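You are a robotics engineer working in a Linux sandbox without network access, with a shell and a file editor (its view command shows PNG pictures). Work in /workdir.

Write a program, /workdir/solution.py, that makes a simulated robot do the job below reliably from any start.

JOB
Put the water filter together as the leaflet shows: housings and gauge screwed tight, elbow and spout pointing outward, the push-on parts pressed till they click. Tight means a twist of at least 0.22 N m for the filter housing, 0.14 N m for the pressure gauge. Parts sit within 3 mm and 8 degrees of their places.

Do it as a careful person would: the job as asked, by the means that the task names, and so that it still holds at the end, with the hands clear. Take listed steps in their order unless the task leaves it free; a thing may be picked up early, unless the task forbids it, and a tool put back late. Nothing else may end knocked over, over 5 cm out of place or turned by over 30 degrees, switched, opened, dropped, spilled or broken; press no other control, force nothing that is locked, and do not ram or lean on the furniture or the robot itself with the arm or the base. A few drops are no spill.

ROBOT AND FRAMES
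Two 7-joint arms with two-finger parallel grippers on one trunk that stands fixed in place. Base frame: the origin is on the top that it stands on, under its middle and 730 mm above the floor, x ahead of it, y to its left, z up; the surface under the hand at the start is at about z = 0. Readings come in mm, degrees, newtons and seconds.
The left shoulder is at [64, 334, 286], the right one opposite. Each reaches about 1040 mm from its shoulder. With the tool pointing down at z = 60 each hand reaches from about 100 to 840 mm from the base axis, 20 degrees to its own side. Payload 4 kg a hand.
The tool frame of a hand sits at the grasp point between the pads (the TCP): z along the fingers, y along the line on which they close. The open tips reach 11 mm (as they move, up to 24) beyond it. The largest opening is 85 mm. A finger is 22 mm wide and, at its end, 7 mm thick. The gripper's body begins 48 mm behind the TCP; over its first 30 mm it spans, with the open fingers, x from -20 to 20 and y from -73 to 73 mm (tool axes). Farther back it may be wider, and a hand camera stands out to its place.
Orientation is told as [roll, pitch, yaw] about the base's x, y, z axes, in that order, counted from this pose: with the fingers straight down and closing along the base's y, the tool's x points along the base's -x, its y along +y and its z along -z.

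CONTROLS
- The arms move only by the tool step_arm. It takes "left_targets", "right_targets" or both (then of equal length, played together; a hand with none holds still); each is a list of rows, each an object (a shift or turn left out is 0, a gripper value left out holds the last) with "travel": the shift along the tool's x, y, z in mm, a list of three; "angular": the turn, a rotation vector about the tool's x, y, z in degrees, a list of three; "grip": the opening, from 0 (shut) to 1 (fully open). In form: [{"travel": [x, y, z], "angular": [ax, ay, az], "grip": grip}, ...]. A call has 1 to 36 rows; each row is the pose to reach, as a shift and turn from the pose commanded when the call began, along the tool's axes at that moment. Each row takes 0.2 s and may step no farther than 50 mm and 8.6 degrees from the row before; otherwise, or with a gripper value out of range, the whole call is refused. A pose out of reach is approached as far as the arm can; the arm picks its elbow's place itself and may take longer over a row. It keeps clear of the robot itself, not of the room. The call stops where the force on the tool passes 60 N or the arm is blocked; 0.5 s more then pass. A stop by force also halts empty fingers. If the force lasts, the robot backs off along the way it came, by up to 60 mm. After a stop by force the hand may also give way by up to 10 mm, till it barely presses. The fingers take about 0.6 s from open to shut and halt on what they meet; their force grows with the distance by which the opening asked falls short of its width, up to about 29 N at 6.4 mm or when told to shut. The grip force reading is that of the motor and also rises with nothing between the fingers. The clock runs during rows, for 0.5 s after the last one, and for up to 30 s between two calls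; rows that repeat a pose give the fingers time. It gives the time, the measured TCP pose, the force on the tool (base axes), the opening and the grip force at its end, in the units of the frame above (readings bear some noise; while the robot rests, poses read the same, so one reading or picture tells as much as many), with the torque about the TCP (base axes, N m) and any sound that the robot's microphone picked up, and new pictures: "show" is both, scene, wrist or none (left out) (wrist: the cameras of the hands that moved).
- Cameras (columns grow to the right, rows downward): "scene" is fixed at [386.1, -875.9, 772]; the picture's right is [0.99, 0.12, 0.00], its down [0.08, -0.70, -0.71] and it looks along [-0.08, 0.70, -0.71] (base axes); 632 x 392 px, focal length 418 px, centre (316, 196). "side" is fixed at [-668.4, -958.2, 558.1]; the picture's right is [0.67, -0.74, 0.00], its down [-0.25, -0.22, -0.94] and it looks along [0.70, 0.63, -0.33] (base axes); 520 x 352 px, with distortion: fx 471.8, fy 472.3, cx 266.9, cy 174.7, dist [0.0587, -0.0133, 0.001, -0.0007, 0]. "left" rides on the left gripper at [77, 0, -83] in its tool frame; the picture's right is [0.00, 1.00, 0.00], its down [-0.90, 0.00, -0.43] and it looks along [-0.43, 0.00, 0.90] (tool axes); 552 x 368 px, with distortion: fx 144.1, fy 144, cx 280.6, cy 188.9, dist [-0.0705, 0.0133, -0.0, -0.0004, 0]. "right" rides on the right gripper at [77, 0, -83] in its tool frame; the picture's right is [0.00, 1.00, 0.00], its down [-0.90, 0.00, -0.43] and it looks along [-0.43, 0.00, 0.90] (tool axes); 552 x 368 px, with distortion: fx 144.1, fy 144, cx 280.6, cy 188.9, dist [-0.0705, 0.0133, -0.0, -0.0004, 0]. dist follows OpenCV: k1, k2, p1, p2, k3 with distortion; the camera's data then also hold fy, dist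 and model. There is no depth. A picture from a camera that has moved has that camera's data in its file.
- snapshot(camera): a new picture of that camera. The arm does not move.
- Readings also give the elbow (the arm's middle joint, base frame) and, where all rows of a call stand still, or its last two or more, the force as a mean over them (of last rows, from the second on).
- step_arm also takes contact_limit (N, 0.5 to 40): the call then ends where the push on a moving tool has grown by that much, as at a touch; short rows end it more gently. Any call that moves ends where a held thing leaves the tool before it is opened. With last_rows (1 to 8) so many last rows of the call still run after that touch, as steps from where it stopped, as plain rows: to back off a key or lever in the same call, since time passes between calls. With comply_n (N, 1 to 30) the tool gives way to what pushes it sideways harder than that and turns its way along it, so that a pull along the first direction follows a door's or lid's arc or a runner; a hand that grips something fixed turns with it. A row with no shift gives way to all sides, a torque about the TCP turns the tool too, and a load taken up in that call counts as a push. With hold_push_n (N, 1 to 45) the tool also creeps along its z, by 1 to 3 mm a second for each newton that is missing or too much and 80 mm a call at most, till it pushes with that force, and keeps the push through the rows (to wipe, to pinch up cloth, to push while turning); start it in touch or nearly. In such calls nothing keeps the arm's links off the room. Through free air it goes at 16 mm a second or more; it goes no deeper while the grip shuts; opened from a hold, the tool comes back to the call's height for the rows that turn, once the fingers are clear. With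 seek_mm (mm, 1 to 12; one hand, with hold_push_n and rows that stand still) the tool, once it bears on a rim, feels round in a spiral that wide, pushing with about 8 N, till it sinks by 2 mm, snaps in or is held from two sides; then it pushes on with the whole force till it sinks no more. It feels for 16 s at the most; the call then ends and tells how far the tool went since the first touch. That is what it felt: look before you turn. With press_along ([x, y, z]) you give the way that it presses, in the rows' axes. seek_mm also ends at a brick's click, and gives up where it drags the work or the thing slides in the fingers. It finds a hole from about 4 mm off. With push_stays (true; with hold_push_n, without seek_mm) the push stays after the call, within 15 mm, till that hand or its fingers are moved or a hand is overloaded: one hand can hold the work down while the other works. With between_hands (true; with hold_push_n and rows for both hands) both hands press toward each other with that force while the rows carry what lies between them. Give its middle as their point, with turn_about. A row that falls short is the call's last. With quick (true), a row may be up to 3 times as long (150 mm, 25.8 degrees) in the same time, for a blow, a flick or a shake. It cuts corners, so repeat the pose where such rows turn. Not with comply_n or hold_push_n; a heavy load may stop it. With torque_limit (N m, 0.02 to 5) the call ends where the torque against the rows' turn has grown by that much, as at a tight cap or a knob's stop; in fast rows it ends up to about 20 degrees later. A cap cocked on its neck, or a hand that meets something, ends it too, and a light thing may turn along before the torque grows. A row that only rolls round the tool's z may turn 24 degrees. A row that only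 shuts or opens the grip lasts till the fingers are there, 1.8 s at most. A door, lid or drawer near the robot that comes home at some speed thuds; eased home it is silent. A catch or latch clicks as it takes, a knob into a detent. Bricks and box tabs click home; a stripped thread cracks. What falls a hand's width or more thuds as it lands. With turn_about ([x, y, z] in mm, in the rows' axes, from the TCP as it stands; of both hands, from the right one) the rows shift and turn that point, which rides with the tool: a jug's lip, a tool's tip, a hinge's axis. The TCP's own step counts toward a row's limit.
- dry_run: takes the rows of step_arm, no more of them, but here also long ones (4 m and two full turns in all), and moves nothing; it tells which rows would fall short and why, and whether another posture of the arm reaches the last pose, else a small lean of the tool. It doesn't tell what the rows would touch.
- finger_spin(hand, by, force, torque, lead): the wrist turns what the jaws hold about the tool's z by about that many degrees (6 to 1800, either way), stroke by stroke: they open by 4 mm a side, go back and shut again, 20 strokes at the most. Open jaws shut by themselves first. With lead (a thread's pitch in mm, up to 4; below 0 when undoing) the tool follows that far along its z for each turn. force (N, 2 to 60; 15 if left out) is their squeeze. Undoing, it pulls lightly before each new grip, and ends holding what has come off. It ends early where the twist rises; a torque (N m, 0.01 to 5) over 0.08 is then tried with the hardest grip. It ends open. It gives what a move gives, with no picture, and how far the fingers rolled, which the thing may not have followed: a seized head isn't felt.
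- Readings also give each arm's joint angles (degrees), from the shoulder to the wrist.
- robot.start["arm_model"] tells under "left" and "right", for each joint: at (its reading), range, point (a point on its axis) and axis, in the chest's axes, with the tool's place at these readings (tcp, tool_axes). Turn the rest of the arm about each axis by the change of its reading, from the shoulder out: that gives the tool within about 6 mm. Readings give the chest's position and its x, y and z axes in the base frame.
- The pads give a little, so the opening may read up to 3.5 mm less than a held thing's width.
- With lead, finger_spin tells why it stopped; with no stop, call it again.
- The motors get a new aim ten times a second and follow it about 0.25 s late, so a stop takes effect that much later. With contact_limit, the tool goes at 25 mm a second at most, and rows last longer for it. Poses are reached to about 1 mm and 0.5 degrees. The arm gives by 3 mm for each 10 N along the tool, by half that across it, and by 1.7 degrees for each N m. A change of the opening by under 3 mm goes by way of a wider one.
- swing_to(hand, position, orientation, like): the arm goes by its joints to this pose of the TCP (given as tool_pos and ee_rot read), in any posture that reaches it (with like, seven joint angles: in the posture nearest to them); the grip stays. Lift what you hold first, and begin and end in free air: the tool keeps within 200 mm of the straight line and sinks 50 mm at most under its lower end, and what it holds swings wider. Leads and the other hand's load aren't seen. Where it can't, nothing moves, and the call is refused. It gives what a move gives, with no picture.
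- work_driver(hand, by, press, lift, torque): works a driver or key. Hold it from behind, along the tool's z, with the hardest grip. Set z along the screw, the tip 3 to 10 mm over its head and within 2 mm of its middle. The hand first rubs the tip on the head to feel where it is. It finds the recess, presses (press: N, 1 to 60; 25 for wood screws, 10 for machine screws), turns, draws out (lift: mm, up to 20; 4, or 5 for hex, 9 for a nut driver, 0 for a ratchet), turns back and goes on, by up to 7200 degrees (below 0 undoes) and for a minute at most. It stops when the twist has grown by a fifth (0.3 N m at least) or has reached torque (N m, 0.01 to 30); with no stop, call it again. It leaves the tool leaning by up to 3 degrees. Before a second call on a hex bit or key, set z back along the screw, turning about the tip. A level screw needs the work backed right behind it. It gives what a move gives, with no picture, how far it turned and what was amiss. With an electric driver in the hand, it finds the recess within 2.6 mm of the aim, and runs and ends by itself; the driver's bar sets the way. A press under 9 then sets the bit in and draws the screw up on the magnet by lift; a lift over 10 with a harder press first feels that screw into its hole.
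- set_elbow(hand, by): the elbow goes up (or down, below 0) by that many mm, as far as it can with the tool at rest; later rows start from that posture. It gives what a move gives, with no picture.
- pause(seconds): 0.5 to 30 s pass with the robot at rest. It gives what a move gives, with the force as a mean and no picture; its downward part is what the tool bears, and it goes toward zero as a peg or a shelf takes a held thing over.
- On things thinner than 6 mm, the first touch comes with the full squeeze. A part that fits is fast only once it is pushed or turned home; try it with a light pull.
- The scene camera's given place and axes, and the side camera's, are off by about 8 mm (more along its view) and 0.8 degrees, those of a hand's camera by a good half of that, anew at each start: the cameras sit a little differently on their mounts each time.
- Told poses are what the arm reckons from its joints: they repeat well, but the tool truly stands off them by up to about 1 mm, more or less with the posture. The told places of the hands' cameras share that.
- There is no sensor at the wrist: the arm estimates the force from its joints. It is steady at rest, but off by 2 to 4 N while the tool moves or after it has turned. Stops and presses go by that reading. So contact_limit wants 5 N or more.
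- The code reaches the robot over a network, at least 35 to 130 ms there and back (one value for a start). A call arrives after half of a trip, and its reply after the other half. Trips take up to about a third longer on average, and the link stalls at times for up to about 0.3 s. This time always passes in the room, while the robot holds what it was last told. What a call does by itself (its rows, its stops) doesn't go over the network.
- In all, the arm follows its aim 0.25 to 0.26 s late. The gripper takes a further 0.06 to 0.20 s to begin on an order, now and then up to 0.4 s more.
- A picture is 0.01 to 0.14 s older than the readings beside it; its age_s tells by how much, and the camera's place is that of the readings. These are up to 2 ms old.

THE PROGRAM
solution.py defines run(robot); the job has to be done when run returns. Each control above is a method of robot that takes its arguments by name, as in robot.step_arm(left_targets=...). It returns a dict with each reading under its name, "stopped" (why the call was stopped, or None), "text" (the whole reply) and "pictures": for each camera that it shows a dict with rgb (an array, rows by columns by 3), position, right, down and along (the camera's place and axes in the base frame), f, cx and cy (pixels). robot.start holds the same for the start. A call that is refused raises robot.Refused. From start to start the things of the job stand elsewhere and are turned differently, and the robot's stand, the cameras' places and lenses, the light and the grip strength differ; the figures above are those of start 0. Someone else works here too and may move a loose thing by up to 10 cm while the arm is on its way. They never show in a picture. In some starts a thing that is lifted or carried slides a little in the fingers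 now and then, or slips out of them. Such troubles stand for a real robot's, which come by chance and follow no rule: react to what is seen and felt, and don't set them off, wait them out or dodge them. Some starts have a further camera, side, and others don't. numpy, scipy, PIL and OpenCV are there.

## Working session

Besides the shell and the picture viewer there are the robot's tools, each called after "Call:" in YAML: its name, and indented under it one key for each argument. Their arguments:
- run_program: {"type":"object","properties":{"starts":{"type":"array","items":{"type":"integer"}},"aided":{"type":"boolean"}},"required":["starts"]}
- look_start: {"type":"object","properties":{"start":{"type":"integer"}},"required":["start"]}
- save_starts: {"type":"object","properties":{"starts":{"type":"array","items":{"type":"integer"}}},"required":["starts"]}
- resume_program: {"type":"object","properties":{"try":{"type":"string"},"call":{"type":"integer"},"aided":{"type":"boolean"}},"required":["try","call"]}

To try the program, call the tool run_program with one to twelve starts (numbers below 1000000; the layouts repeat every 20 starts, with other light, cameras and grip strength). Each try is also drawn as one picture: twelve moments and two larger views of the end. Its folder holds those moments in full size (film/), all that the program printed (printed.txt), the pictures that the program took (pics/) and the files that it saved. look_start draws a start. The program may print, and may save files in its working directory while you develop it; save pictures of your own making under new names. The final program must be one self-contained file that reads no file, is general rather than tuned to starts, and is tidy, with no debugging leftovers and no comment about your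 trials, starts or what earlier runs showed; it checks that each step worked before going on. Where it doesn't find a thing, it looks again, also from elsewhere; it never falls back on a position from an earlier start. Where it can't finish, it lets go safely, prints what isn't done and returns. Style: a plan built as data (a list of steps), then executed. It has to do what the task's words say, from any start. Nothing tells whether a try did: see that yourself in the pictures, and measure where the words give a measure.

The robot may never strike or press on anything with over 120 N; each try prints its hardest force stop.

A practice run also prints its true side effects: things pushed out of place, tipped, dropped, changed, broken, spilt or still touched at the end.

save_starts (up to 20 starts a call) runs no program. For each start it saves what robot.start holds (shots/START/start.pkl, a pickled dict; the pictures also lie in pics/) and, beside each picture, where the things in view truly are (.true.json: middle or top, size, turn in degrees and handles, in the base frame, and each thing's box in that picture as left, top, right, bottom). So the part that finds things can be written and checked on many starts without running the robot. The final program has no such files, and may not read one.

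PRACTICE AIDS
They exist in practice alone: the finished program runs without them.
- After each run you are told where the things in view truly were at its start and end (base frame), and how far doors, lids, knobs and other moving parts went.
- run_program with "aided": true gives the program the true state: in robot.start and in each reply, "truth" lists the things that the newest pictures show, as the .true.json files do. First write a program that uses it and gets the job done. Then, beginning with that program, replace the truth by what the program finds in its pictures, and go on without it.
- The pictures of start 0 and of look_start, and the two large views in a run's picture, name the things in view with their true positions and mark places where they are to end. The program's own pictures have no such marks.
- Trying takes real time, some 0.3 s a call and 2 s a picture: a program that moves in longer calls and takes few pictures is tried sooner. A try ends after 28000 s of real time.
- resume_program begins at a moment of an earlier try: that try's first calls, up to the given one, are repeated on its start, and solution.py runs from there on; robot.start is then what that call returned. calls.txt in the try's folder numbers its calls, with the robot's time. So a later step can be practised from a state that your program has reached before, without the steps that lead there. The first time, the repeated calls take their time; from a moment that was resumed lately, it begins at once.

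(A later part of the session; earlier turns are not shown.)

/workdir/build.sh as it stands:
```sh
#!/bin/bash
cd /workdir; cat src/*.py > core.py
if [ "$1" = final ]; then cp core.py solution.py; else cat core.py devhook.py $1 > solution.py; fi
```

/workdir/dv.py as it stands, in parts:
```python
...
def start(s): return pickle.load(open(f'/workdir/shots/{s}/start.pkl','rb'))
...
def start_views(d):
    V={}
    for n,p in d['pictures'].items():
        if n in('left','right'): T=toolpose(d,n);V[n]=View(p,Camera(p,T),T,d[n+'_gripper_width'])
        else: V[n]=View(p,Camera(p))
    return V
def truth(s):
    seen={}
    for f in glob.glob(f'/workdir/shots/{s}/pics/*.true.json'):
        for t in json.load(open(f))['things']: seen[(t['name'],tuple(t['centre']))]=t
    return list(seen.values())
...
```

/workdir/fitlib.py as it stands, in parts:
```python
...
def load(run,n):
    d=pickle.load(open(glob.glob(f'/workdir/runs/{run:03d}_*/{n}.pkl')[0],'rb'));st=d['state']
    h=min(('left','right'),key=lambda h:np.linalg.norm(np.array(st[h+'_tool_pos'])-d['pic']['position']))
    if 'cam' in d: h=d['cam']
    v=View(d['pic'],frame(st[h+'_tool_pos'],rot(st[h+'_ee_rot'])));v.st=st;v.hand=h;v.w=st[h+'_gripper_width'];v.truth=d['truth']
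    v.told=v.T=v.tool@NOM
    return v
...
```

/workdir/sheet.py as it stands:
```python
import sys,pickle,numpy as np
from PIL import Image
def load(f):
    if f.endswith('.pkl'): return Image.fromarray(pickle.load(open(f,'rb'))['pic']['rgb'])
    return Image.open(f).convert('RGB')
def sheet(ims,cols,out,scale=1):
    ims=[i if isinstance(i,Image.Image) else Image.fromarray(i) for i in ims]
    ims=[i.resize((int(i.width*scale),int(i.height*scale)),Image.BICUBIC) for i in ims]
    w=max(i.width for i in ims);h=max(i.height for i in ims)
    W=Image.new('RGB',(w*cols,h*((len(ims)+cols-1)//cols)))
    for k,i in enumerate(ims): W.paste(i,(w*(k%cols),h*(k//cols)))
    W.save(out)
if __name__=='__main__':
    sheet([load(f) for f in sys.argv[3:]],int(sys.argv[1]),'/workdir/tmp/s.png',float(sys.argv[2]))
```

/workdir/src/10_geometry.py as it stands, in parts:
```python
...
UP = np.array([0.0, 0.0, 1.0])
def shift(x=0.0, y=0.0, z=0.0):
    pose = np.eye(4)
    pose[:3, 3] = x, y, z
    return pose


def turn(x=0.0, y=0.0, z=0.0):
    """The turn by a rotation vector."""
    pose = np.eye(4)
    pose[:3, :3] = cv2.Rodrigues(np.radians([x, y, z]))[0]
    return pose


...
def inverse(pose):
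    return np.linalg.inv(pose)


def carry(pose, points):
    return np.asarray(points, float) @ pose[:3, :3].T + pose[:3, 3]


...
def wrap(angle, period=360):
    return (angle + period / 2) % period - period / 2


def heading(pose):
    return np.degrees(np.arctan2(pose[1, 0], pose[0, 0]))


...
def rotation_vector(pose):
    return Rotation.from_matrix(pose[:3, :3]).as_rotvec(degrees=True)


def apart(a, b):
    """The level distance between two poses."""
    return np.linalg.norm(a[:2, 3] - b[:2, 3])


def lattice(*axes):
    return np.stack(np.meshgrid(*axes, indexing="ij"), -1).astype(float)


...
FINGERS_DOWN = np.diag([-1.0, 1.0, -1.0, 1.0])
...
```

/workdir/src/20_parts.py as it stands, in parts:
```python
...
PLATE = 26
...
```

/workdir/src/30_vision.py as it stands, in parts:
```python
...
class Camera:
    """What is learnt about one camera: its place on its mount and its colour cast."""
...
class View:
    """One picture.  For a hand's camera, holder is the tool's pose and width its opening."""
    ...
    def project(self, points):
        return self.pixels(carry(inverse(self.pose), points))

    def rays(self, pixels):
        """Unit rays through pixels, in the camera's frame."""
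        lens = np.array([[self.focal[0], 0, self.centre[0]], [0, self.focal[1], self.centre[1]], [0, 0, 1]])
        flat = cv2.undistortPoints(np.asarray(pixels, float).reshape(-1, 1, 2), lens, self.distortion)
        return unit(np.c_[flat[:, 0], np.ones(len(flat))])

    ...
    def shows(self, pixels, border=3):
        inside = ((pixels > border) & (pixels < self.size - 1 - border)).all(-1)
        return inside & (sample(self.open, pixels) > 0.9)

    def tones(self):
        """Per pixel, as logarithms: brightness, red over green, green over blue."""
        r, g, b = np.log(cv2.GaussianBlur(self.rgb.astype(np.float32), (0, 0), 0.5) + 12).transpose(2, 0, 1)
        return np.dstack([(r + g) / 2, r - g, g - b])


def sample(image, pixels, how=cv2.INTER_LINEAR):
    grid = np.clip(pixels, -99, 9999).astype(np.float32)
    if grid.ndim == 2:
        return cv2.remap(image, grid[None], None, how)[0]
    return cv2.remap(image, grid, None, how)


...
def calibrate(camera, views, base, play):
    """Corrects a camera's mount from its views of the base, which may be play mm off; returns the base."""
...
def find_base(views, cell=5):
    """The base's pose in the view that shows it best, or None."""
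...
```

View /workdir/tmp/s.png

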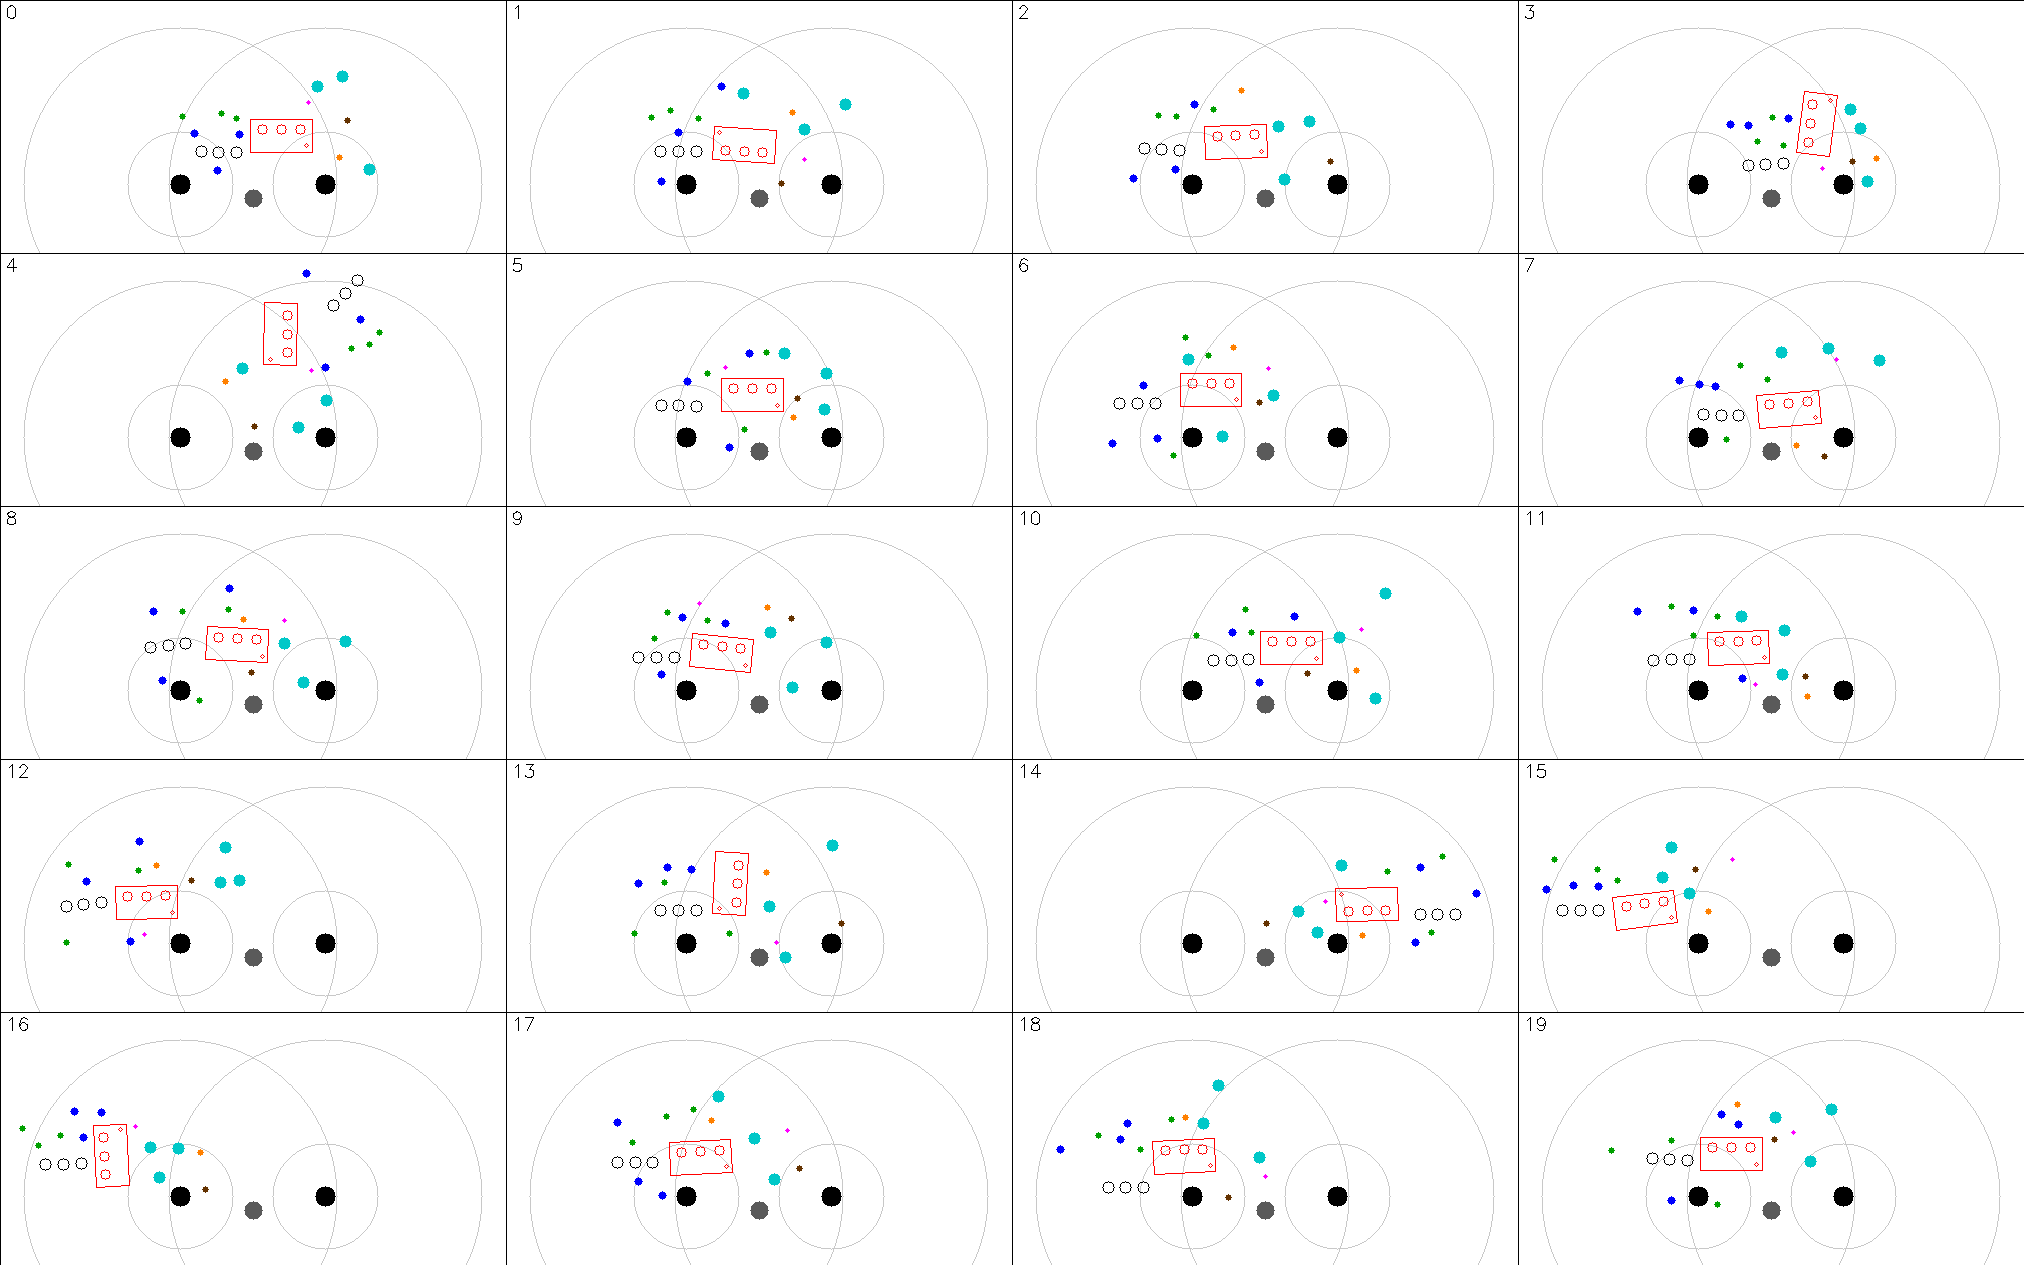

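```bash
cd /workdir && cat > t2.py <<'E'
from dv import *
ims=[]
for s in range(20):
    d=start(s);V=start_views(d);b=[t for t in truth(s) if 'base' in t['name']][0];B=shift(*b['centre'][:2])@turn(z=b['yaw'])
    pl=carry(B,lattice(np.arange(-125,126,5),np.arange(-62,63,5),[PLATE]).reshape(-1,3))
    h=max(('left','right'),key=lambda h:V[h].shows(V[h].project(pl)).sum()-.1*apart(V[h].pose,B));v=V[h]
    t=v.tones();px=v.project(pl);x=sample(t,px)[v.shows(px)]
    if len(x)<20: continue
    x=x[x[:,0]>np.percentile(x[:,0],40)];white=np.median(x,0)
    g=lattice(np.arange(-260,261,8),np.arange(-200,201,8),[0]).reshape(-1,3);g=g[(abs(g[:,0])>160)|(abs(g[:,1])>95)];px=v.project(carry(B,g));wood=np.median(sample(t,px)[v.shows(px)],0)-white
    print(s,h,white,wood,np.exp(white[0])-12)
    c=(t-white)[...,1:];u=wood[1:]/(wood[1:]@wood[1:]);a=c@u;q=c@np.array([-u[1],u[0]])
    m=(a>.55)&(a<1.6)&(abs(q)<.25)
    o=v.rgb.copy();o[m]=o[m]*.5+np.array([0,0,127])
    ims.append(o)
sheet(ims,4,'tmp/s.png',.9)
E
python3 t2.py
```

```text
0 left [ 5.48 -0.01  0.01] [-0.39  0.2   0.31] 227.66826
1 right [5.25 0.03 0.08] [-0.22  0.18  0.35] 179.01187
2 right [ 5.36 -0.02  0.06] [-0.34  0.19  0.36] 201.78455
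3 left [5.44 0.04 0.05] [-0.32  0.14  0.28] 217.31384
4 left [ 5.33 -0.02  0.03] [-0.27  0.17  0.32] 195.20305
5 right [5.38 0.01 0.05] [-0.27  0.17  0.33] 204.34482
6 right [5.44 0.01 0.01] [-0.21  0.14  0.27] 218.85222
7 left [5.41 0.03 0.06] [-0.28  0.18  0.35] 211.78282
8 right [5.44 0.02 0.01] [-0.19  0.15  0.33] 218.6435
9 right [5.58 0.   0.01] [-0.19  0.14  0.34] 253.7915
10 right [5.31 0.03 0.06] [-0.26  0.19  0.36] 190.32504
11 right [ 5.47 -0.01  0.02] [-0.18  0.12  0.25] 225.45935
12 left [5.46 0.03 0.03] [-0.21  0.15  0.35] 223.2819
13 right [ 5.5  -0.    0.02] [-0.22  0.12  0.27] 232.37244
14 right [5.29 0.05 0.09] [-0.24  0.17  0.32] 185.97028
15 right [ 5.4  -0.03  0.04] [-0.34  0.16  0.31] 210.03316
16 left [5.43 0.02 0.03] [-0.17  0.11  0.23] 216.731
17 right [5.39 0.01 0.05] [-0.36  0.18  0.36] 206.38176
18 left [ 5.42 -0.02 -0.01] [-0.25  0.16  0.31] 214.67867
19 right [ 5.46 -0.01  0.02] [-0.17  0.13  0.31] 222.65796
```

View /workdir/tmp/s.png

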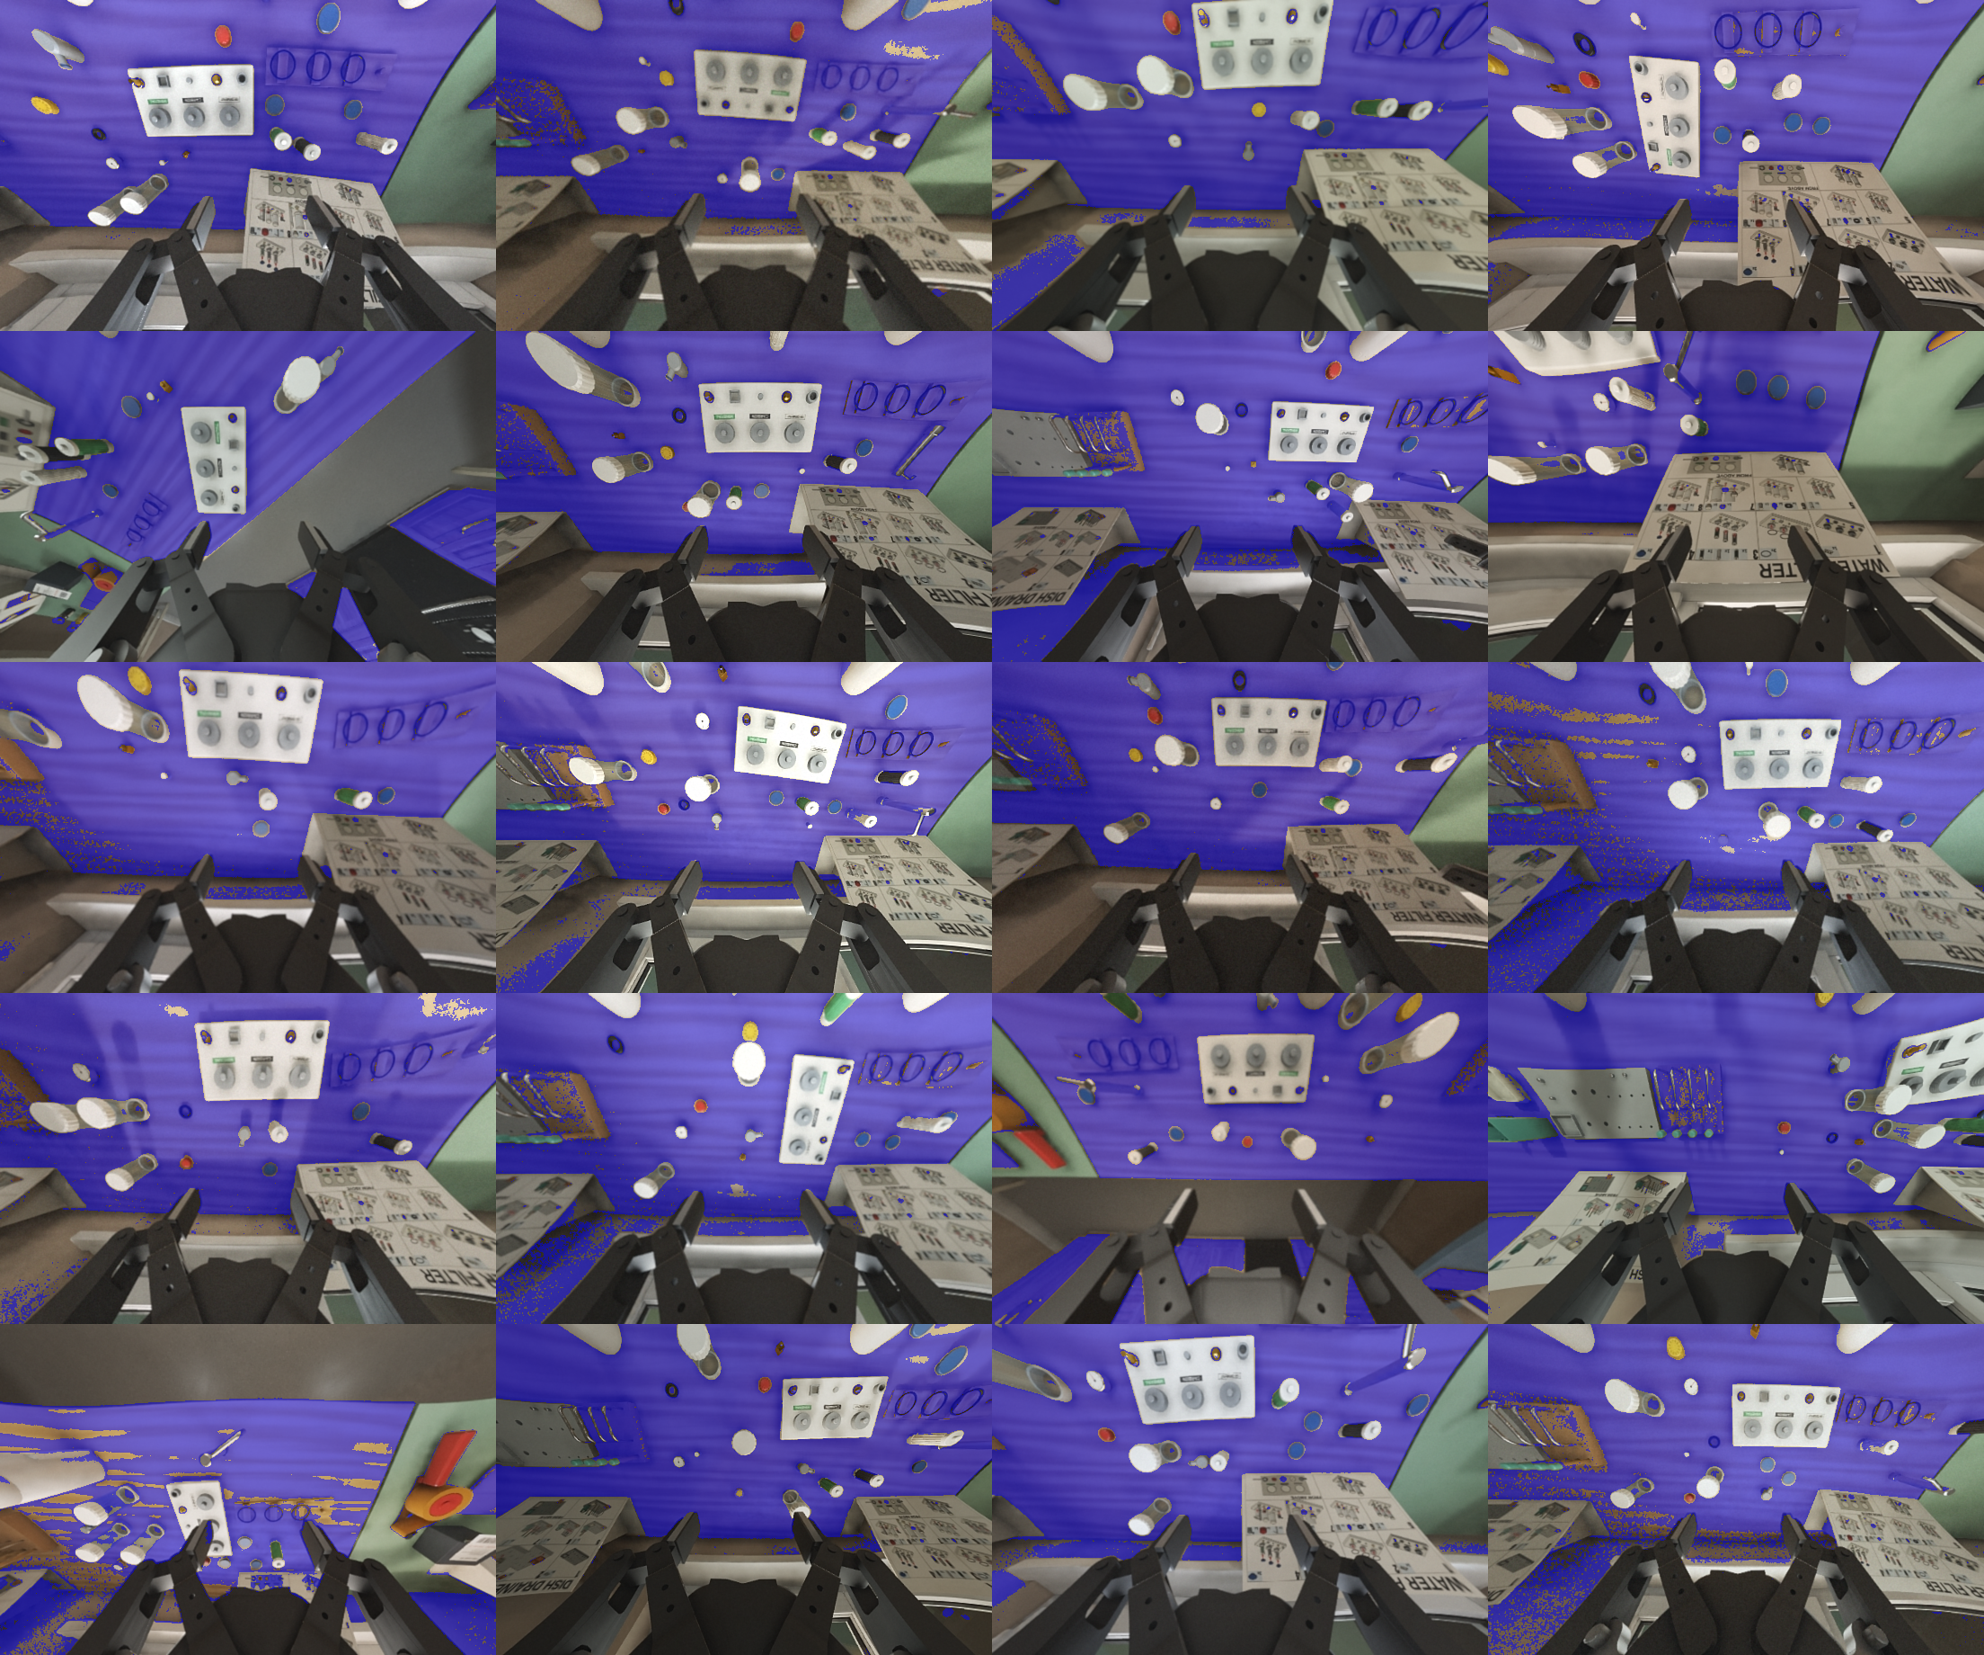

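```bash
cd /workdir && df -h . | tail -1; ls runs/007*/pics | head -12; cat runs/007*/pics/$(ls runs/007*/pics | grep -v true | grep json | sed -n 6p); echo; python3 - <<'E'
import pickle,glob,numpy as np
from PIL import Image
d=pickle.load(open(glob.glob('/workdir/runs/007*/g.pkl')[0],'rb'))
for f in sorted(glob.glob('/workdir/runs/007*/pics/*.png'))[:7]:
    a=np.array(Image.open(f).convert('RGB'))
    print(f,a.shape,a.shape==d['pic']['rgb'].shape and np.abs(a.astype(int)-d['pic']['rgb']).max())
print({k:v for k,v in d['pic'].items() if k!='rgb'})
print({k:v for k,v in d['state'].items() if k!='arm_model'})
E
cat runs/007*/printed.txt | cut -c1-330 | head -90
```

```text
/dev/vda        252G  1.6G   80G   2% /
000_left.json
000_left.png
000_right.json
000_right.png
000_scene.json
000_scene.png
000_side.json
000_side.png
005_right.json
005_right.png
016_right.json
016_right.png
{"position": [312.3, -45.1, 167.7], "right": [0.3415, -0.9399, 0.0006], "down": [-0.8465, -0.3073, 0.4348], "along": [-0.4085, -0.149, -0.9005], "f": 144.1, "cx": 280.6, "cy": 188.9, "fy": 144.0, "dist": [-0.0705, 0.0133, -0.0, -0.0004, 0], "model": "radial", "age_s": 0.033}
/workdir/runs/007_start0/pics/000_left.png (368, 552, 3) 230
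/workdir/runs/007_start0/pics/000_right.png (368, 552, 3) 201
/workdir/runs/007_start0/pics/000_scene.png (392, 632, 3) False
/workdir/runs/007_start0/pics/000_side.png (352, 520, 3) False
/workdir/runs/007_start0/pics/005_right.png (368, 552, 3) 0
/workdir/runs/007_start0/pics/016_right.png (368, 552, 3) 177
/workdir/runs/007_start0/pics/023_right.png (368, 552, 3) 208
{'position': array([ 396.3, -469.5,  203.4]), 'right': array([-0.8645,  0.5027,  0.0075]), 'down': array([0.4567, 0.7791, 0.4295]), 'along': array([ 0.2101,  0.3747, -0.903 ]), 'f': 144.1, 'cx': 280.6, 'cy': 188.9, 'fy': 144.0, 'dist': array([-0.0705,  0.0133, -0.    , -0.0004,  0.    ]), 'model': 'radial', 'age_s': 0.037}
{'stopped': None, 'text': "clock: 8.6\nleft_tool_pos: [299.7, 499.7, 349.6]\nleft_ee_rot: [0.1, 0.0, 120.1]\nleft_force: [-1.4, 1.1, -0.2]\nleft_ft_torque: [0.0, -0.48, -0.38]\nleft_gripper_width: 85.1\nleft_gripper_force: 0.1\nleft_joint angles: [-33.0, -2.3, 2.4, 100.9, 0.1, 81.5, 95.3]\nleft_elbow: [43.0, 324.9, 706.0]\nright_tool_pos: [433.6, -402.7, 120.2]\nright_ee_rot: [0.5, 0.1, 59.8]\nright_force: [-0.2, 1.3, -4.3]\nright_ft_torque: [-0.17, 0.13, 0.13]\nright_gripper_width: 85.1\nright_gripper_force: 0.1\nright_joint angles: [-10.3, 24.9, 1.3, 114.2, -0.9, 41.3, -108.0]\nright_elbow: [232.9, -367.1, 667.0]\nright joints allow a turn about the tool's z of: [130.0, -350.0]\nchest position: [-0.0, -0.1, 285.8]\nchest axes: [[1.0, 0.0, 0.0], [0.0, 1.0, 0.0], [0.0, 0.0, 1.0]]", 'clock': 8.6, 'left_tool_pos': [299.7, 499.7, 349.6], 'left_ee_rot': [0.1, 0.0, 120.1], 'left_force': [-1.4, 1.1, -0.2], 'left_ft_torque': [0.0, -0.48, -0.38], 'left_gripper_width': 85.1, 'left_gripper_force': 0.1, 'left_joint angles': [-33.0, -2.3, 2.4, 100.9, 0.1, 81.5, 95.3], 'left_elbow': [43.0, 324.9, 706.0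], 'right_tool_pos': [433.6, -402.7, 120.2], 'right_ee_rot': [0.5, 0.1, 59.8], 'right_force': [-0.2, 1.3, -4.3], 'right_ft_torque': [-0.17, 0.13, 0.13], 'right_gripper_width': 85.1, 'right_gripper_force': 0.1, 'right_joint angles': [-10.3, 24.9, 1.3, 114.2, -0.9, 41.3, -108.0], 'right_elbow': [232.9, -367.1, 667.0], 'chest position': [-0.0, -0.1, 285.8], 'chest axes': [[1.0, 0.0, 0.0], [0.0, 1.0, 0.0], [0.0, 0.0, 1.0]], "right joints allow a turn about the tool's z of": [130.0, -350.0]}
{'X': np.float64(432.7354265809348), 'Y': np.float64(-405.26243774538693)}
gauge seat [238.6 -70.6  67.7]
  touch 25.7 [237.2, -69.6, 76.6] -159.9 F [-3.1, 4.5, -0.4] Tz 0.09 w 35.5 STOP []
  push5 27.5 [237.1, -69.6, 76.5] -159.8 F [-3.2, 3.5, 5.7] Tz -0.04 w 35.5  []
STOPPED stopped in row 6 (right hand): it sank and bears again, or is held from two sides; the commanded pose is now the measured one
  seek 31.6 [237.0, -69.5, 76.3] -159.8 F [-1.1, -0.3, 1.7] Tz 0.24 w 35.5 STOP ['the right tool went since the first touch: [-0.1, 0.2, -0.2]']
  spin 37.7 [237.0, -69.8, 76.1] 140.2 F [-0.7, 2.7, 1.8] Tz 0.11 w 52.5  ['fingers rolled: 60.0', 'strokes: 1']
  spin 44.1 [236.9, -69.7, 75.7] 80.1 F [-1.0, -0.5, 2.2] Tz 0.21 w 52.5  ['fingers rolled: 60.0', 'strokes: 1']
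  spin 91.7 [236.2, -69.9, 72.9] 20.5 F [0.9, 0.8, 5.6] Tz 0.25 w 52.5  ['fingers rolled: 600.0', 'strokes: 4']
  spin 148.9 [236.4, -69.1, 72.4] 140.7 F [0.7, -2.6, 1.2] Tz 0.08 w 52.5  ['fingers rolled: 600.0', 'strokes: 5']
  spin 165.1 [236.9, -69.2, 71.9] 82.9 F [0.3, 0.5, 2.1] Tz 0.14 w 52.5 STOP ['fingers rolled: 88.0', 'strokes: 3', 'stopped: the twist at the wrist rose to the torque asked for']
  true []
collar seat [ 237.9 -246.3   51.4]
  touch 187.5 [239.5, -245.3, 98.3] 150.4 F [-1.4, 2.3, -0.3] Tz -0.2 w 35.2  ['right hand out of reach, approached as far as the arm can: row 7 (row 7: joint 4 at its end (1 is at the shoulder); short by 3.0 mm and 0.0 degrees)']
  push5 188.9 [240.1, -244.5, 93.8] 150.4 F [-1.1, 2.9, -0.2] Tz 0.05 w 35.2  ['right hand out of reach, approached as far as the arm can: row 4 (row 4: joint 4 at its end (1 is at the shoulder); short by 0.0 mm and 0.0 degrees)']
  seek 201.5 [242.0, -244.3, 91.8] 150.4 F [-1.0, 2.4, -1.2] Tz 0.0 w 35.2  ['right hand out of reach, approached as far as the arm can: row 2, 3, 4, 5, 6 (row 2: joint 4 at its end (1 is at the shoulder); short by 0.0 mm and 0.0 degrees)']
  push12 202.3 [243.6, -243.5, 88.8] 150.4 F [-1.5, 1.5, -0.9] Tz -0.01 w 35.2  ['right hand out of reach, approached as far as the arm can: row 1 (row 1: joint 4 at its end (1 is at the shoulder); short by 0.0 mm and 0.0 degrees)']
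  pull 206.5 [243.4, -243.4, 94.0] 150.4 F [-0.6, -0.1, -1.4] Tz -0.07 w 35.2  []
  push 208.4 [243.8, -243.3, 87.6] 150.4 F [-0.3, -0.2, -0.2] Tz 0.03 w 35.2  []
  true [('spout collar', [253.0, -244.0, 44.0], [23.0, 65.0], 90, 100.0)]
valve seat [ 238.4 -188.7   63.4]
  touch 227.9 [238.4, -188.8, 72.1] 180.0 F [0.8, -1.0, 0.5] Tz -0.07 w 16.0 STOP []
  push5 229.7 [238.4, -188.8, 72.0] 179.9 F [0.2, -1.3, 3.8] Tz -0.03 w 16.0  []
STOPPED stopped in row 6 (right hand): it sank and bears again, or is held from two sides; the commanded pose is now the measured one
  seek 234.9 [235.2, -187.5, 63.3] -179.8 F [0.9, -0.2, -3.5] Tz -0.1 w 16.0 STOP ['the right tool went since the first touch: [-3.3, 1.1, -8.8]', 'heard: snap']
  push12 235.7 [235.2, -187.5, 63.3] -179.7 F [0.5, -0.4, -2.8] Tz -0.07 w 16.0  ['right hand out of reach, approached as far as the arm can: row 1 (row 1: joint 4 at its end (1 is at the shoulder); short by 0.0 mm and 0.0 degrees)']
  push20 236.5 [235.2, -187.5, 63.3] -179.7 F [0.4, -0.5, -3.0] Tz -0.05 w 16.0  ['right hand out of reach, approached as far as the arm can: row 1 (row 1: joint 4 at its end (1 is at the shoulder); short by 0.0 mm and 0.0 degrees)']
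  push30 237.3 [235.2, -187.5, 63.3] -179.7 F [0.3, -0.6, -2.8] Tz -0.04 w 16.0  ['right hand out of reach, approached as far as the arm can: row 1 (row 1: joint 4 at its end (1 is at the shoulder); short by 0.0 mm and 0.0 degrees)']
  pull 239.6 [235.2, -187.5, 63.3] -179.7 F [0.3, 0.3, -0.1] Tz 0.06 w 16.0 STOP []
  push 241.6 [235.2, -187.5, 63.3] -179.7 F [0.6, 0.3, 0.2] Tz 0.05 w 16.0  []
  true []
screen seat [238.3 -14.7  67.5]
  touch 259.1 [238.2, -14.4, 81.5] 150.0 F [0.1, -1.0, 1.6] Tz -0.04 w 14.1 STOP []
  push5 260.9 [238.8, -15.0, 81.3] 150.1 F [-0.1, -0.8, 6.9] Tz 0.02 w 14.1  []
STOPPED stopped in row 6 (right hand): it sank and bears again, or is held from two sides; the commanded pose is now the measured one
  seek 269.4 [237.0, -12.5, 66.4] 149.9 F [1.8, -3.0, 2.7] Tz 0.08 w 14.1 STOP ['the right tool went since the first touch: [-1.8, 2.6, -15.1]']
  push12 271.4 [237.0, -12.5, 66.2] 149.9 F [0.4, -5.0, 12.2] Tz 0.01 w 14.1  []
  pull 275.6 [236.5, -12.3, 75.5] 149.9 F [-0.8, -0.5, -0.8] Tz -0.02 w 14.1  []
  push 277.6 [236.7, -12.3, 68.4] 149.9 F [-1.2, -1.1, 1.1] Tz 0.03 w 14.1  []
  true [('inlet screen', [237.0, -14.0, 38.0], [26.0, 50.0], 0, 131.0)]
dial seat [ 239.  -130.7   53.6]
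  touch 298.5 [239.6, -130.2, 61.6] 179.9 F [1.4, 0.3, 0.0] Tz -0.09 w 33.6 STOP []
  push5 300.3 [239.7, -130.1, 61.5] 179.9 F [1.3, -0.6, 5.3] Tz 0.02 w 33.6  []
STOPPED stopped in row 6 (right hand): it sank and bears again, or is held from two sides; the commanded pose is now the measured one
  seek 305.1 [236.3, -129.3, 53.6] 179.9 F [2.1, 0.0, 0.8] Tz -0.15 w 33.6 STOP ['the right tool went since the first touch: [-3.4, 0.3, -7.9]', 'heard: snap']
  push12 307.1 [236.3, -129.3, 53.6] 179.9 F [0.7, -1.5, 12.6] Tz 0.02 w 33.6  []
  push20 309.1 [236.2, -129.3, 53.4] 179.9 F [0.3, -2.6, 21.2] Tz 0.01 w 33.6  []
  push30 311.1 [236.3, -129.5, 49.2] 179.9 F [-0.3, -3.5, 32.0] Tz 0.13 w 33.6  []
  pull 315.2 [235.9, -130.1, 57.2] 180.0 F [0.8, 0.3, -1.5] Tz -0.06 w 33.6  ['heard: pop']
  push 317.2 [236.4, -129.5, 49.4] 179.9 F [0.2, 1.3, 1.8] Tz -0.22 w 33.6  []
  true []
knob seat [ 238.5 -188.7   75.1]
  touch 333.3 [238.7, -188.9, 85.9] 180.0 F [-0.2, -0.5, 1.4] Tz -0.14 w 28.8 STOP []
  push5 335.1 [238.9, -188.7, 85.8] 180.0 F [-0.2, -0.6, 6.0] Tz -0.09 w 28.8  []
STOPPED stopped in row 6 (right hand): it sank and bears again, or is held from two sides; the commanded pose is now the measured one
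  seek 339.7 [236.4, -187.9, 75.1] -179.8 F [2.2, 0.2, 3.3] Tz 0.13 w 28.8 STOP ['the right tool went since the first touch: [-2.9, 0.8, -10.8]', 'heard: pop, snap']
  push12 341.7 [236.5, -187.7, 75.0] -179.9 F [1.3, -1.0, 11.8] Tz 0.13 w 28.8  []
  push20 343.7 [236.9, -187.4, 74.8] -179.9 F [0.3, -1.8, 21.0] Tz 0.09 w 28.8  []
  push30 345.6 [237.1, -187.0, 70.3] -179.9 F [0.5, -2.3, 29.0] Tz -0.06 w 28.0  []
  pull 349.9 [236.9, -187.5, 78.4] -179.9 F [-0.1, -0.6, -0.5] Tz -0.11 w 28.0  []
  push 351.9 [236.6, -187.7, 73.0] -179.9 F [1.8, -1.0, 1.2] Tz -0.07 w 28.0  []
  true []
IK? [ 81.  70.   0.   3.  -0. 106. -83.] 0.1409916203088689
Traceback (most recent call last):
  File "solution.py", line 229, in run
    d.pick(h,x,y,yaw,w,tz)
    ~~~~~~^^^^^^^^^^^^^^^^
  File "solution.py", line 207, in pick
    s.swing(h,p+(0,0,180),R); s.move(h,p+(0,0,15),R,grip=(w+14)/85); s.move(h,p,R,step=8); s.grip(h,0); s.off=inv(frame(*s.pose(h)))@flat(x,y); s.off[1,3]=0; s.by(h,180); s.pitch=pitch
    ~~~~~~~^^^^^^^^^^^^^^^^^
  File "solution.py", line 195, in swing
    r=s.up(s.r.swing_to(hand=h,position=list(map(float,p)),orientation=rpy(R).tolist(),like=q.tolist()))
           ~~~~~~~~~~~~^^^^^^^^^^^^^^^^^^^^^^^^^^^^^^^^^^^^^^^^^^^^^^^^^^^^^^^^^^^^^^^^^^^^^^^^^^^^^^^^
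Refused: it found no way there; nothing moved
```

```bash
cd /workdir && cat > src/50_arms.py <<'E'
# ---------------------------------------------------------------- the arms

SHORTEST_SPAN, LONGEST_SPAN = 256, 715      # from shoulder to wrist


class Trouble(Exception):
    """Something did not work as planned."""


def tool_pose(point, yaw, lean=0):
    """The fingers down at a point, the camera towards yaw and the wrist leaning that way."""
    return shift(*point) @ turn(z=yaw) @ turn(y=lean) @ turn(x=180)


class Hand:
    def __init__(self, robot, side):
        self.robot, self.side = robot, side
        self.note(robot.start)
        model = robot.start["arm_model"][side]
        points = np.array([*model["point"], model["tcp"]])
        self.shoulder = robot.start["chest position"] + points[0] * (1, 1, 0)
        self.upper_arm, self.forearm, self.length = np.linalg.norm(np.diff(points[1::2], axis=0), axis=1)
        self.sense = np.sign(model["axis"][0][2])
        self.camera = Camera(robot.start["pictures"][side], self.pose)

    def note(self, reply):
        pose = shift(*reply[self.side + "_tool_pos"])
        pose[:3, :3] = Rotation.from_euler("xyz", reply[self.side + "_ee_rot"], degrees=True).as_matrix()
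        self.pose = pose @ FINGERS_DOWN
        self.width = reply[self.side + "_gripper_width"]
        return reply

    def view(self, picture):
        return View(picture, self.camera, self.pose, self.width)

    def look(self):
        return self.view(self.robot.snapshot(camera=self.side)["pictures"][self.side])

    def wrist(self, pose):
        """From the shoulder to the wrist."""
        return pose[:3, 3] - self.length * pose[:3, 2] - self.shoulder

    def stance(self, pose):
        """The arm's bearing and level reach, and the tool's roll, pitch and side lean in the arm's plane."""
        x, y, _ = self.wrist(pose)
        bearing = np.degrees(np.arctan2(y, x))
        local = turn(z=-bearing) @ pose @ turn(x=180)
        pitch, aside, roll = Rotation.from_matrix(local[:3, :3]).as_euler("YXZ", degrees=True)
        return bearing, np.hypot(x, y), roll, pitch, aside

    def reaches(self, pose):
        if not SHORTEST_SPAN < np.linalg.norm(self.wrist(pose)) < LONGEST_SPAN:
            return False
        bearing, _, roll, _, aside = self.stance(pose)
        return abs(bearing) < 160 and abs(roll) + 1.5 * abs(aside) < 160

    def posture(self, pose):
        """Joint angles near those that reach a pose with the elbow up."""
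        bearing, out, roll, pitch, _ = self.stance(pose)
        a, b, rise = self.upper_arm, self.forearm, self.wrist(pose)[2]
        bend = np.arccos(np.clip((out ** 2 + rise ** 2 - a * a - b * b) / (2 * a * b), -1, 1))
        lift = np.arctan2(out, rise) - np.arctan2(b * np.sin(bend), a + b * np.cos(bend))
        lift, bend = np.degrees([lift, bend])
        return [self.sense * bearing, lift, 0, bend, 0, 180 + pitch - lift - bend, self.sense * roll]

    def spot(self, bearing, out, height, roll):
        point = carry(turn(z=bearing), (out, 0, height)) + self.shoulder * (1, 1, 0)
        return tool_pose(point, bearing + roll)

    def swing(self, goal):
        angles = Rotation.from_matrix((goal @ FINGERS_DOWN)[:3, :3]).as_euler("xyz", degrees=True)
        self.note(self.robot.swing_to(hand=self.side, position=goal[:3, 3].tolist(), orientation=angles.tolist(),
                                      like=list(map(float, self.posture(goal)))))

    def travel(self, goal):
        """Through free air, near the straight line but round the arm's own column."""
        (a, out_a, roll_a, *_), (b, out_b, roll_b, *_) = self.stance(self.pose), self.stance(goal)
        heights, sweep = (self.pose[2, 3], goal[2, 3]), np.radians(abs(b - a))
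        for share in np.linspace(0, 1, int(abs(b - a) / 45) + 2)[1:-1]:
            out = out_a * out_b * np.sin(sweep) / (out_a * np.sin(share * sweep) + out_b * np.sin(sweep - share * sweep))
            bearing, height, roll = np.dot([(a, b), heights, (roll_a, roll_b)], (1 - share, share))
            self.swing(self.spot(bearing, np.clip(out if sweep < 3 else 0, 260, 560), height + 15, roll))
        self.swing(goal)
        self.check_at(goal)

    def check_at(self, goal):
        if np.linalg.norm(goal[:3, 3] - self.pose[:3, 3]) > 4:
            raise Trouble(f"the {self.side} hand did not get where it was sent")

    def play(self, rows, **options):
        return self.note(self.robot.step_arm(**{self.side + "_targets": rows}, **options))

    def move(self, goal, pace=45, width=None, **options):
        """In a straight line, by pace mm a row."""
        way = inverse(self.pose) @ goal
        travel, angular = way[:3, 3], rotation_vector(way)
        count = min(int(max(np.linalg.norm(travel) / pace, np.linalg.norm(angular) / 8)) + 1, 36)
        grip = {} if width is None else {"grip": min(width / 85, 1)}
        return self.play([{"travel": (k * travel).tolist(), "angular": (k * angular).tolist(), **grip}
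                          for k in np.linspace(0, 1, count + 1)[1:]], **options)

    def park(self):
        """Out of the other arm's way."""
        goal = self.spot(55 * np.sign(self.shoulder[1]), 250, 480, 0)
        if np.linalg.norm(goal[:3, 3] - self.pose[:3, 3]) > 10:
            self.travel(goal)


E
cat > src/40_table.py <<'E'
# ---------------------------------------------------------------- the table

def learn_colours(view, base):
    """Takes a camera's white from the base's plate and its wood colour from the table around it."""
    def tones_at(points):
        pixels = view.project(carry(base, points))
        return sample(view.tones(), pixels)[view.shows(pixels)]

    plate = tones_at(lattice(range(-125, 126, 5), range(-60, 61, 5), [PLATE]).reshape(-1, 3))
    around = lattice(range(-260, 261, 8), range(-200, 201, 8), [0]).reshape(-1, 3)
    view.camera.white = np.median(plate[plate[:, 0] >= np.percentile(plate[:, 0], 40)], 0)
    view.camera.wood = np.median(tones_at(around[(abs(around[:, :2]) > (160, 95)).any(1)]), 0) - view.camera.white


def bare_wood(view):
    """1 where a picture shows the table's wood."""
    colour, wood = (view.tones() - view.camera.white)[..., 1:], view.camera.wood[1:]
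    along, across = colour @ wood / (wood @ wood), colour @ (-wood[1], wood[0]) / (wood @ wood)
    return cv2.medianBlur(((along > 0.5) & (along < 1.7) & (abs(across) < 0.25)).astype(np.float32), 5)


class Table:
    """A map of the table: how high things may stand on each cell, and how well each has been seen."""
    CELL, UNKNOWN = 10, 300

    def __init__(self):
        self.grid = lattice(range(-350, 1050, self.CELL), range(-1300, 1300, self.CELL), [0])[:, :, 0]
        self.heights = np.full(self.grid.shape[:2], self.UNKNOWN, np.float32)
        self.seen = np.zeros_like(self.heights)

    def sight(self, view, height, steepness):
        """1 where a view shows the cells from well above, fading to 0 at that slope of its rays."""
        points = self.grid + height * UP
        ray = view.pose[:3, 3] - points
        slope = np.hypot(ray[..., 0], ray[..., 1]) / np.maximum(ray[..., 2], 1)
        return view.shows(view.project(points)) * np.clip(2 * (steepness - slope), 0, 1)

    def take_in(self, view):
        """The air is free wherever the wood shows through it."""
        wood = bare_wood(view)
        for height in range(0, self.UNKNOWN, 25):
            free = (sample(wood, view.project(self.grid + height * UP)) > 0.9) & (self.sight(view, height, 2) > 0)
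            self.heights[free] = np.minimum(self.heights[free], height)
        self.seen += self.sight(view, 30, 1.3)

    def margin(self):
        """How far each cell lies inside the open table; small things on it don't count."""
        gaps = ndimage.distance_transform_edt(self.heights > 0) * self.CELL
        return ndimage.distance_transform_edt(gaps < 100) * self.CELL - 100


E
cat > devhook.py <<'E'
import pickle as _pk, time as _tm
class Proxy:
    def __init__(s,robot):
        s._r=robot; s.start=robot.start; s.Refused=robot.Refused; s._f=open('log.pkl','wb'); s._t=_tm.time(); s._put('start',{},robot.start); s.last=robot.start; s.n=0
    def _put(s,name,kw,r):
        r=dict(r)
        if r.get('pictures'): r['pictures']={k:dict(p,rgb=cv2.imencode('.png',np.asarray(p['rgb']))[1]) for k,p in r['pictures'].items()}
        _pk.dump((name,kw,r,_tm.time()-s._t),s._f); s._f.flush()
    def __getattr__(s,name):
        def f(**kw):
            s.n+=1
            try: r=getattr(s._r,name)(**kw)
            except s.Refused as e:
                print('REFUSED',name,e,kw); s._put(name,kw,dict(refused=str(e))); raise
            s._put(name,kw,r)
            if 'clock' in r: s.last=r
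            if name=='swing_to':
                dq=np.array(r[kw['hand']+'_joint angles'])-kw['like']
                if r['stopped'] or abs(dq).max()>25: print('  swing',r['stopped'],dq.round())
            return r
        return f
E
cat > b_survey.py <<'E'
def run(robot):
    robot=Proxy(robot)
    hands=[Hand(robot,s) for s in('left','right')];P=robot.start['pictures']
    first=[h.view(P[h.side]) for h in hands]
    base=find_base(first)
    if base is None: base=find_base([View(p,Camera(p)) for n,p in P.items() if n in('scene','side')])
    table=Table()
    hands.sort(key=lambda h:apart(shift(*h.shoulder),base));spots=[]
    for hand,other,play in((hands[0],hands[1],20),(hands[1],hands[0],1.5)):
        other.park()
        b,out,roll,*_=hand.stance(tool_pose(base[:3,3],0))
        V=[];sg=np.sign(hand.stance(hand.pose)[2])
        for r in(110,0,-110):
            hand.travel(hand.spot(b,np.clip(out-35*np.cos(np.radians(r)),240,660),180,r*sg));V.append(hand.look());spots.append(hand.pose[:2,3])
        base,sup=calibrate(hand.camera,V,base,play);print(hand.side,base[:2,3],heading(base),sup)
        learn_colours(V[0],base)
        for v in V: table.take_in(v)
        if 250<out<690:
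            for r in(-70,70): hand.travel(hand.spot(b,out,105,r*sg));hand.look()
            hand.move(shift(z=90)@hand.pose)
    for v in first: table.take_in(v)
    for k in range(9):
        m=table.margin();d=np.linalg.norm(table.grid[...,:2]-base[:2,3],axis=-1)
        want=(m>0)*np.clip((760-d)/300,0,1)*np.exp(-2*table.seen)
        gain=cv2.GaussianBlur(want,(0,0),13)*(m>110)*(d<520)
        for p in spots: gain*=np.clip(np.linalg.norm(table.grid[...,:2]-p,axis=-1)/150,0,1)
        best=[]
        for h in hands:
            r=np.linalg.norm(table.grid[...,:2]-h.shoulder[:2],axis=-1);o=hands[h is hands[0]]
            u=table.grid[...,:2]-h.shoulder[:2];w=o.shoulder[:2]-h.shoulder[:2];t=np.clip(u@w/(r*r+1),0,1);gap=np.linalg.norm(u*t[...,None]-w,axis=-1)
            g=gain*(r>200)*(r<650)*(gap>190)*(1 if h is hand else .6);i=np.unravel_index(g.argmax(),g.shape);best.append((g[i],table.grid[i],h,o))
        g,p,hand,other=max(best,key=lambda b:b[0]);other.park()
        b,out,*_=hand.stance(tool_pose(p,0))
        yaw=np.degrees(np.arctan2(*(p[:2]-base[:2,3])[::-1]));roll=np.clip(wrap(yaw-b),-120,120)
        print(k,hand.side,p,round(g,3),robot.last['clock'])
        hand.travel(hand.spot(b,out,240,roll));v=hand.look();table.take_in(v);spots.append(p[:2])
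    print('real',_tm.time()-robot._t,robot.last['clock'])
E
./build.sh b_survey.py; python3 -c "import solution"
```

```text
(no output)
```

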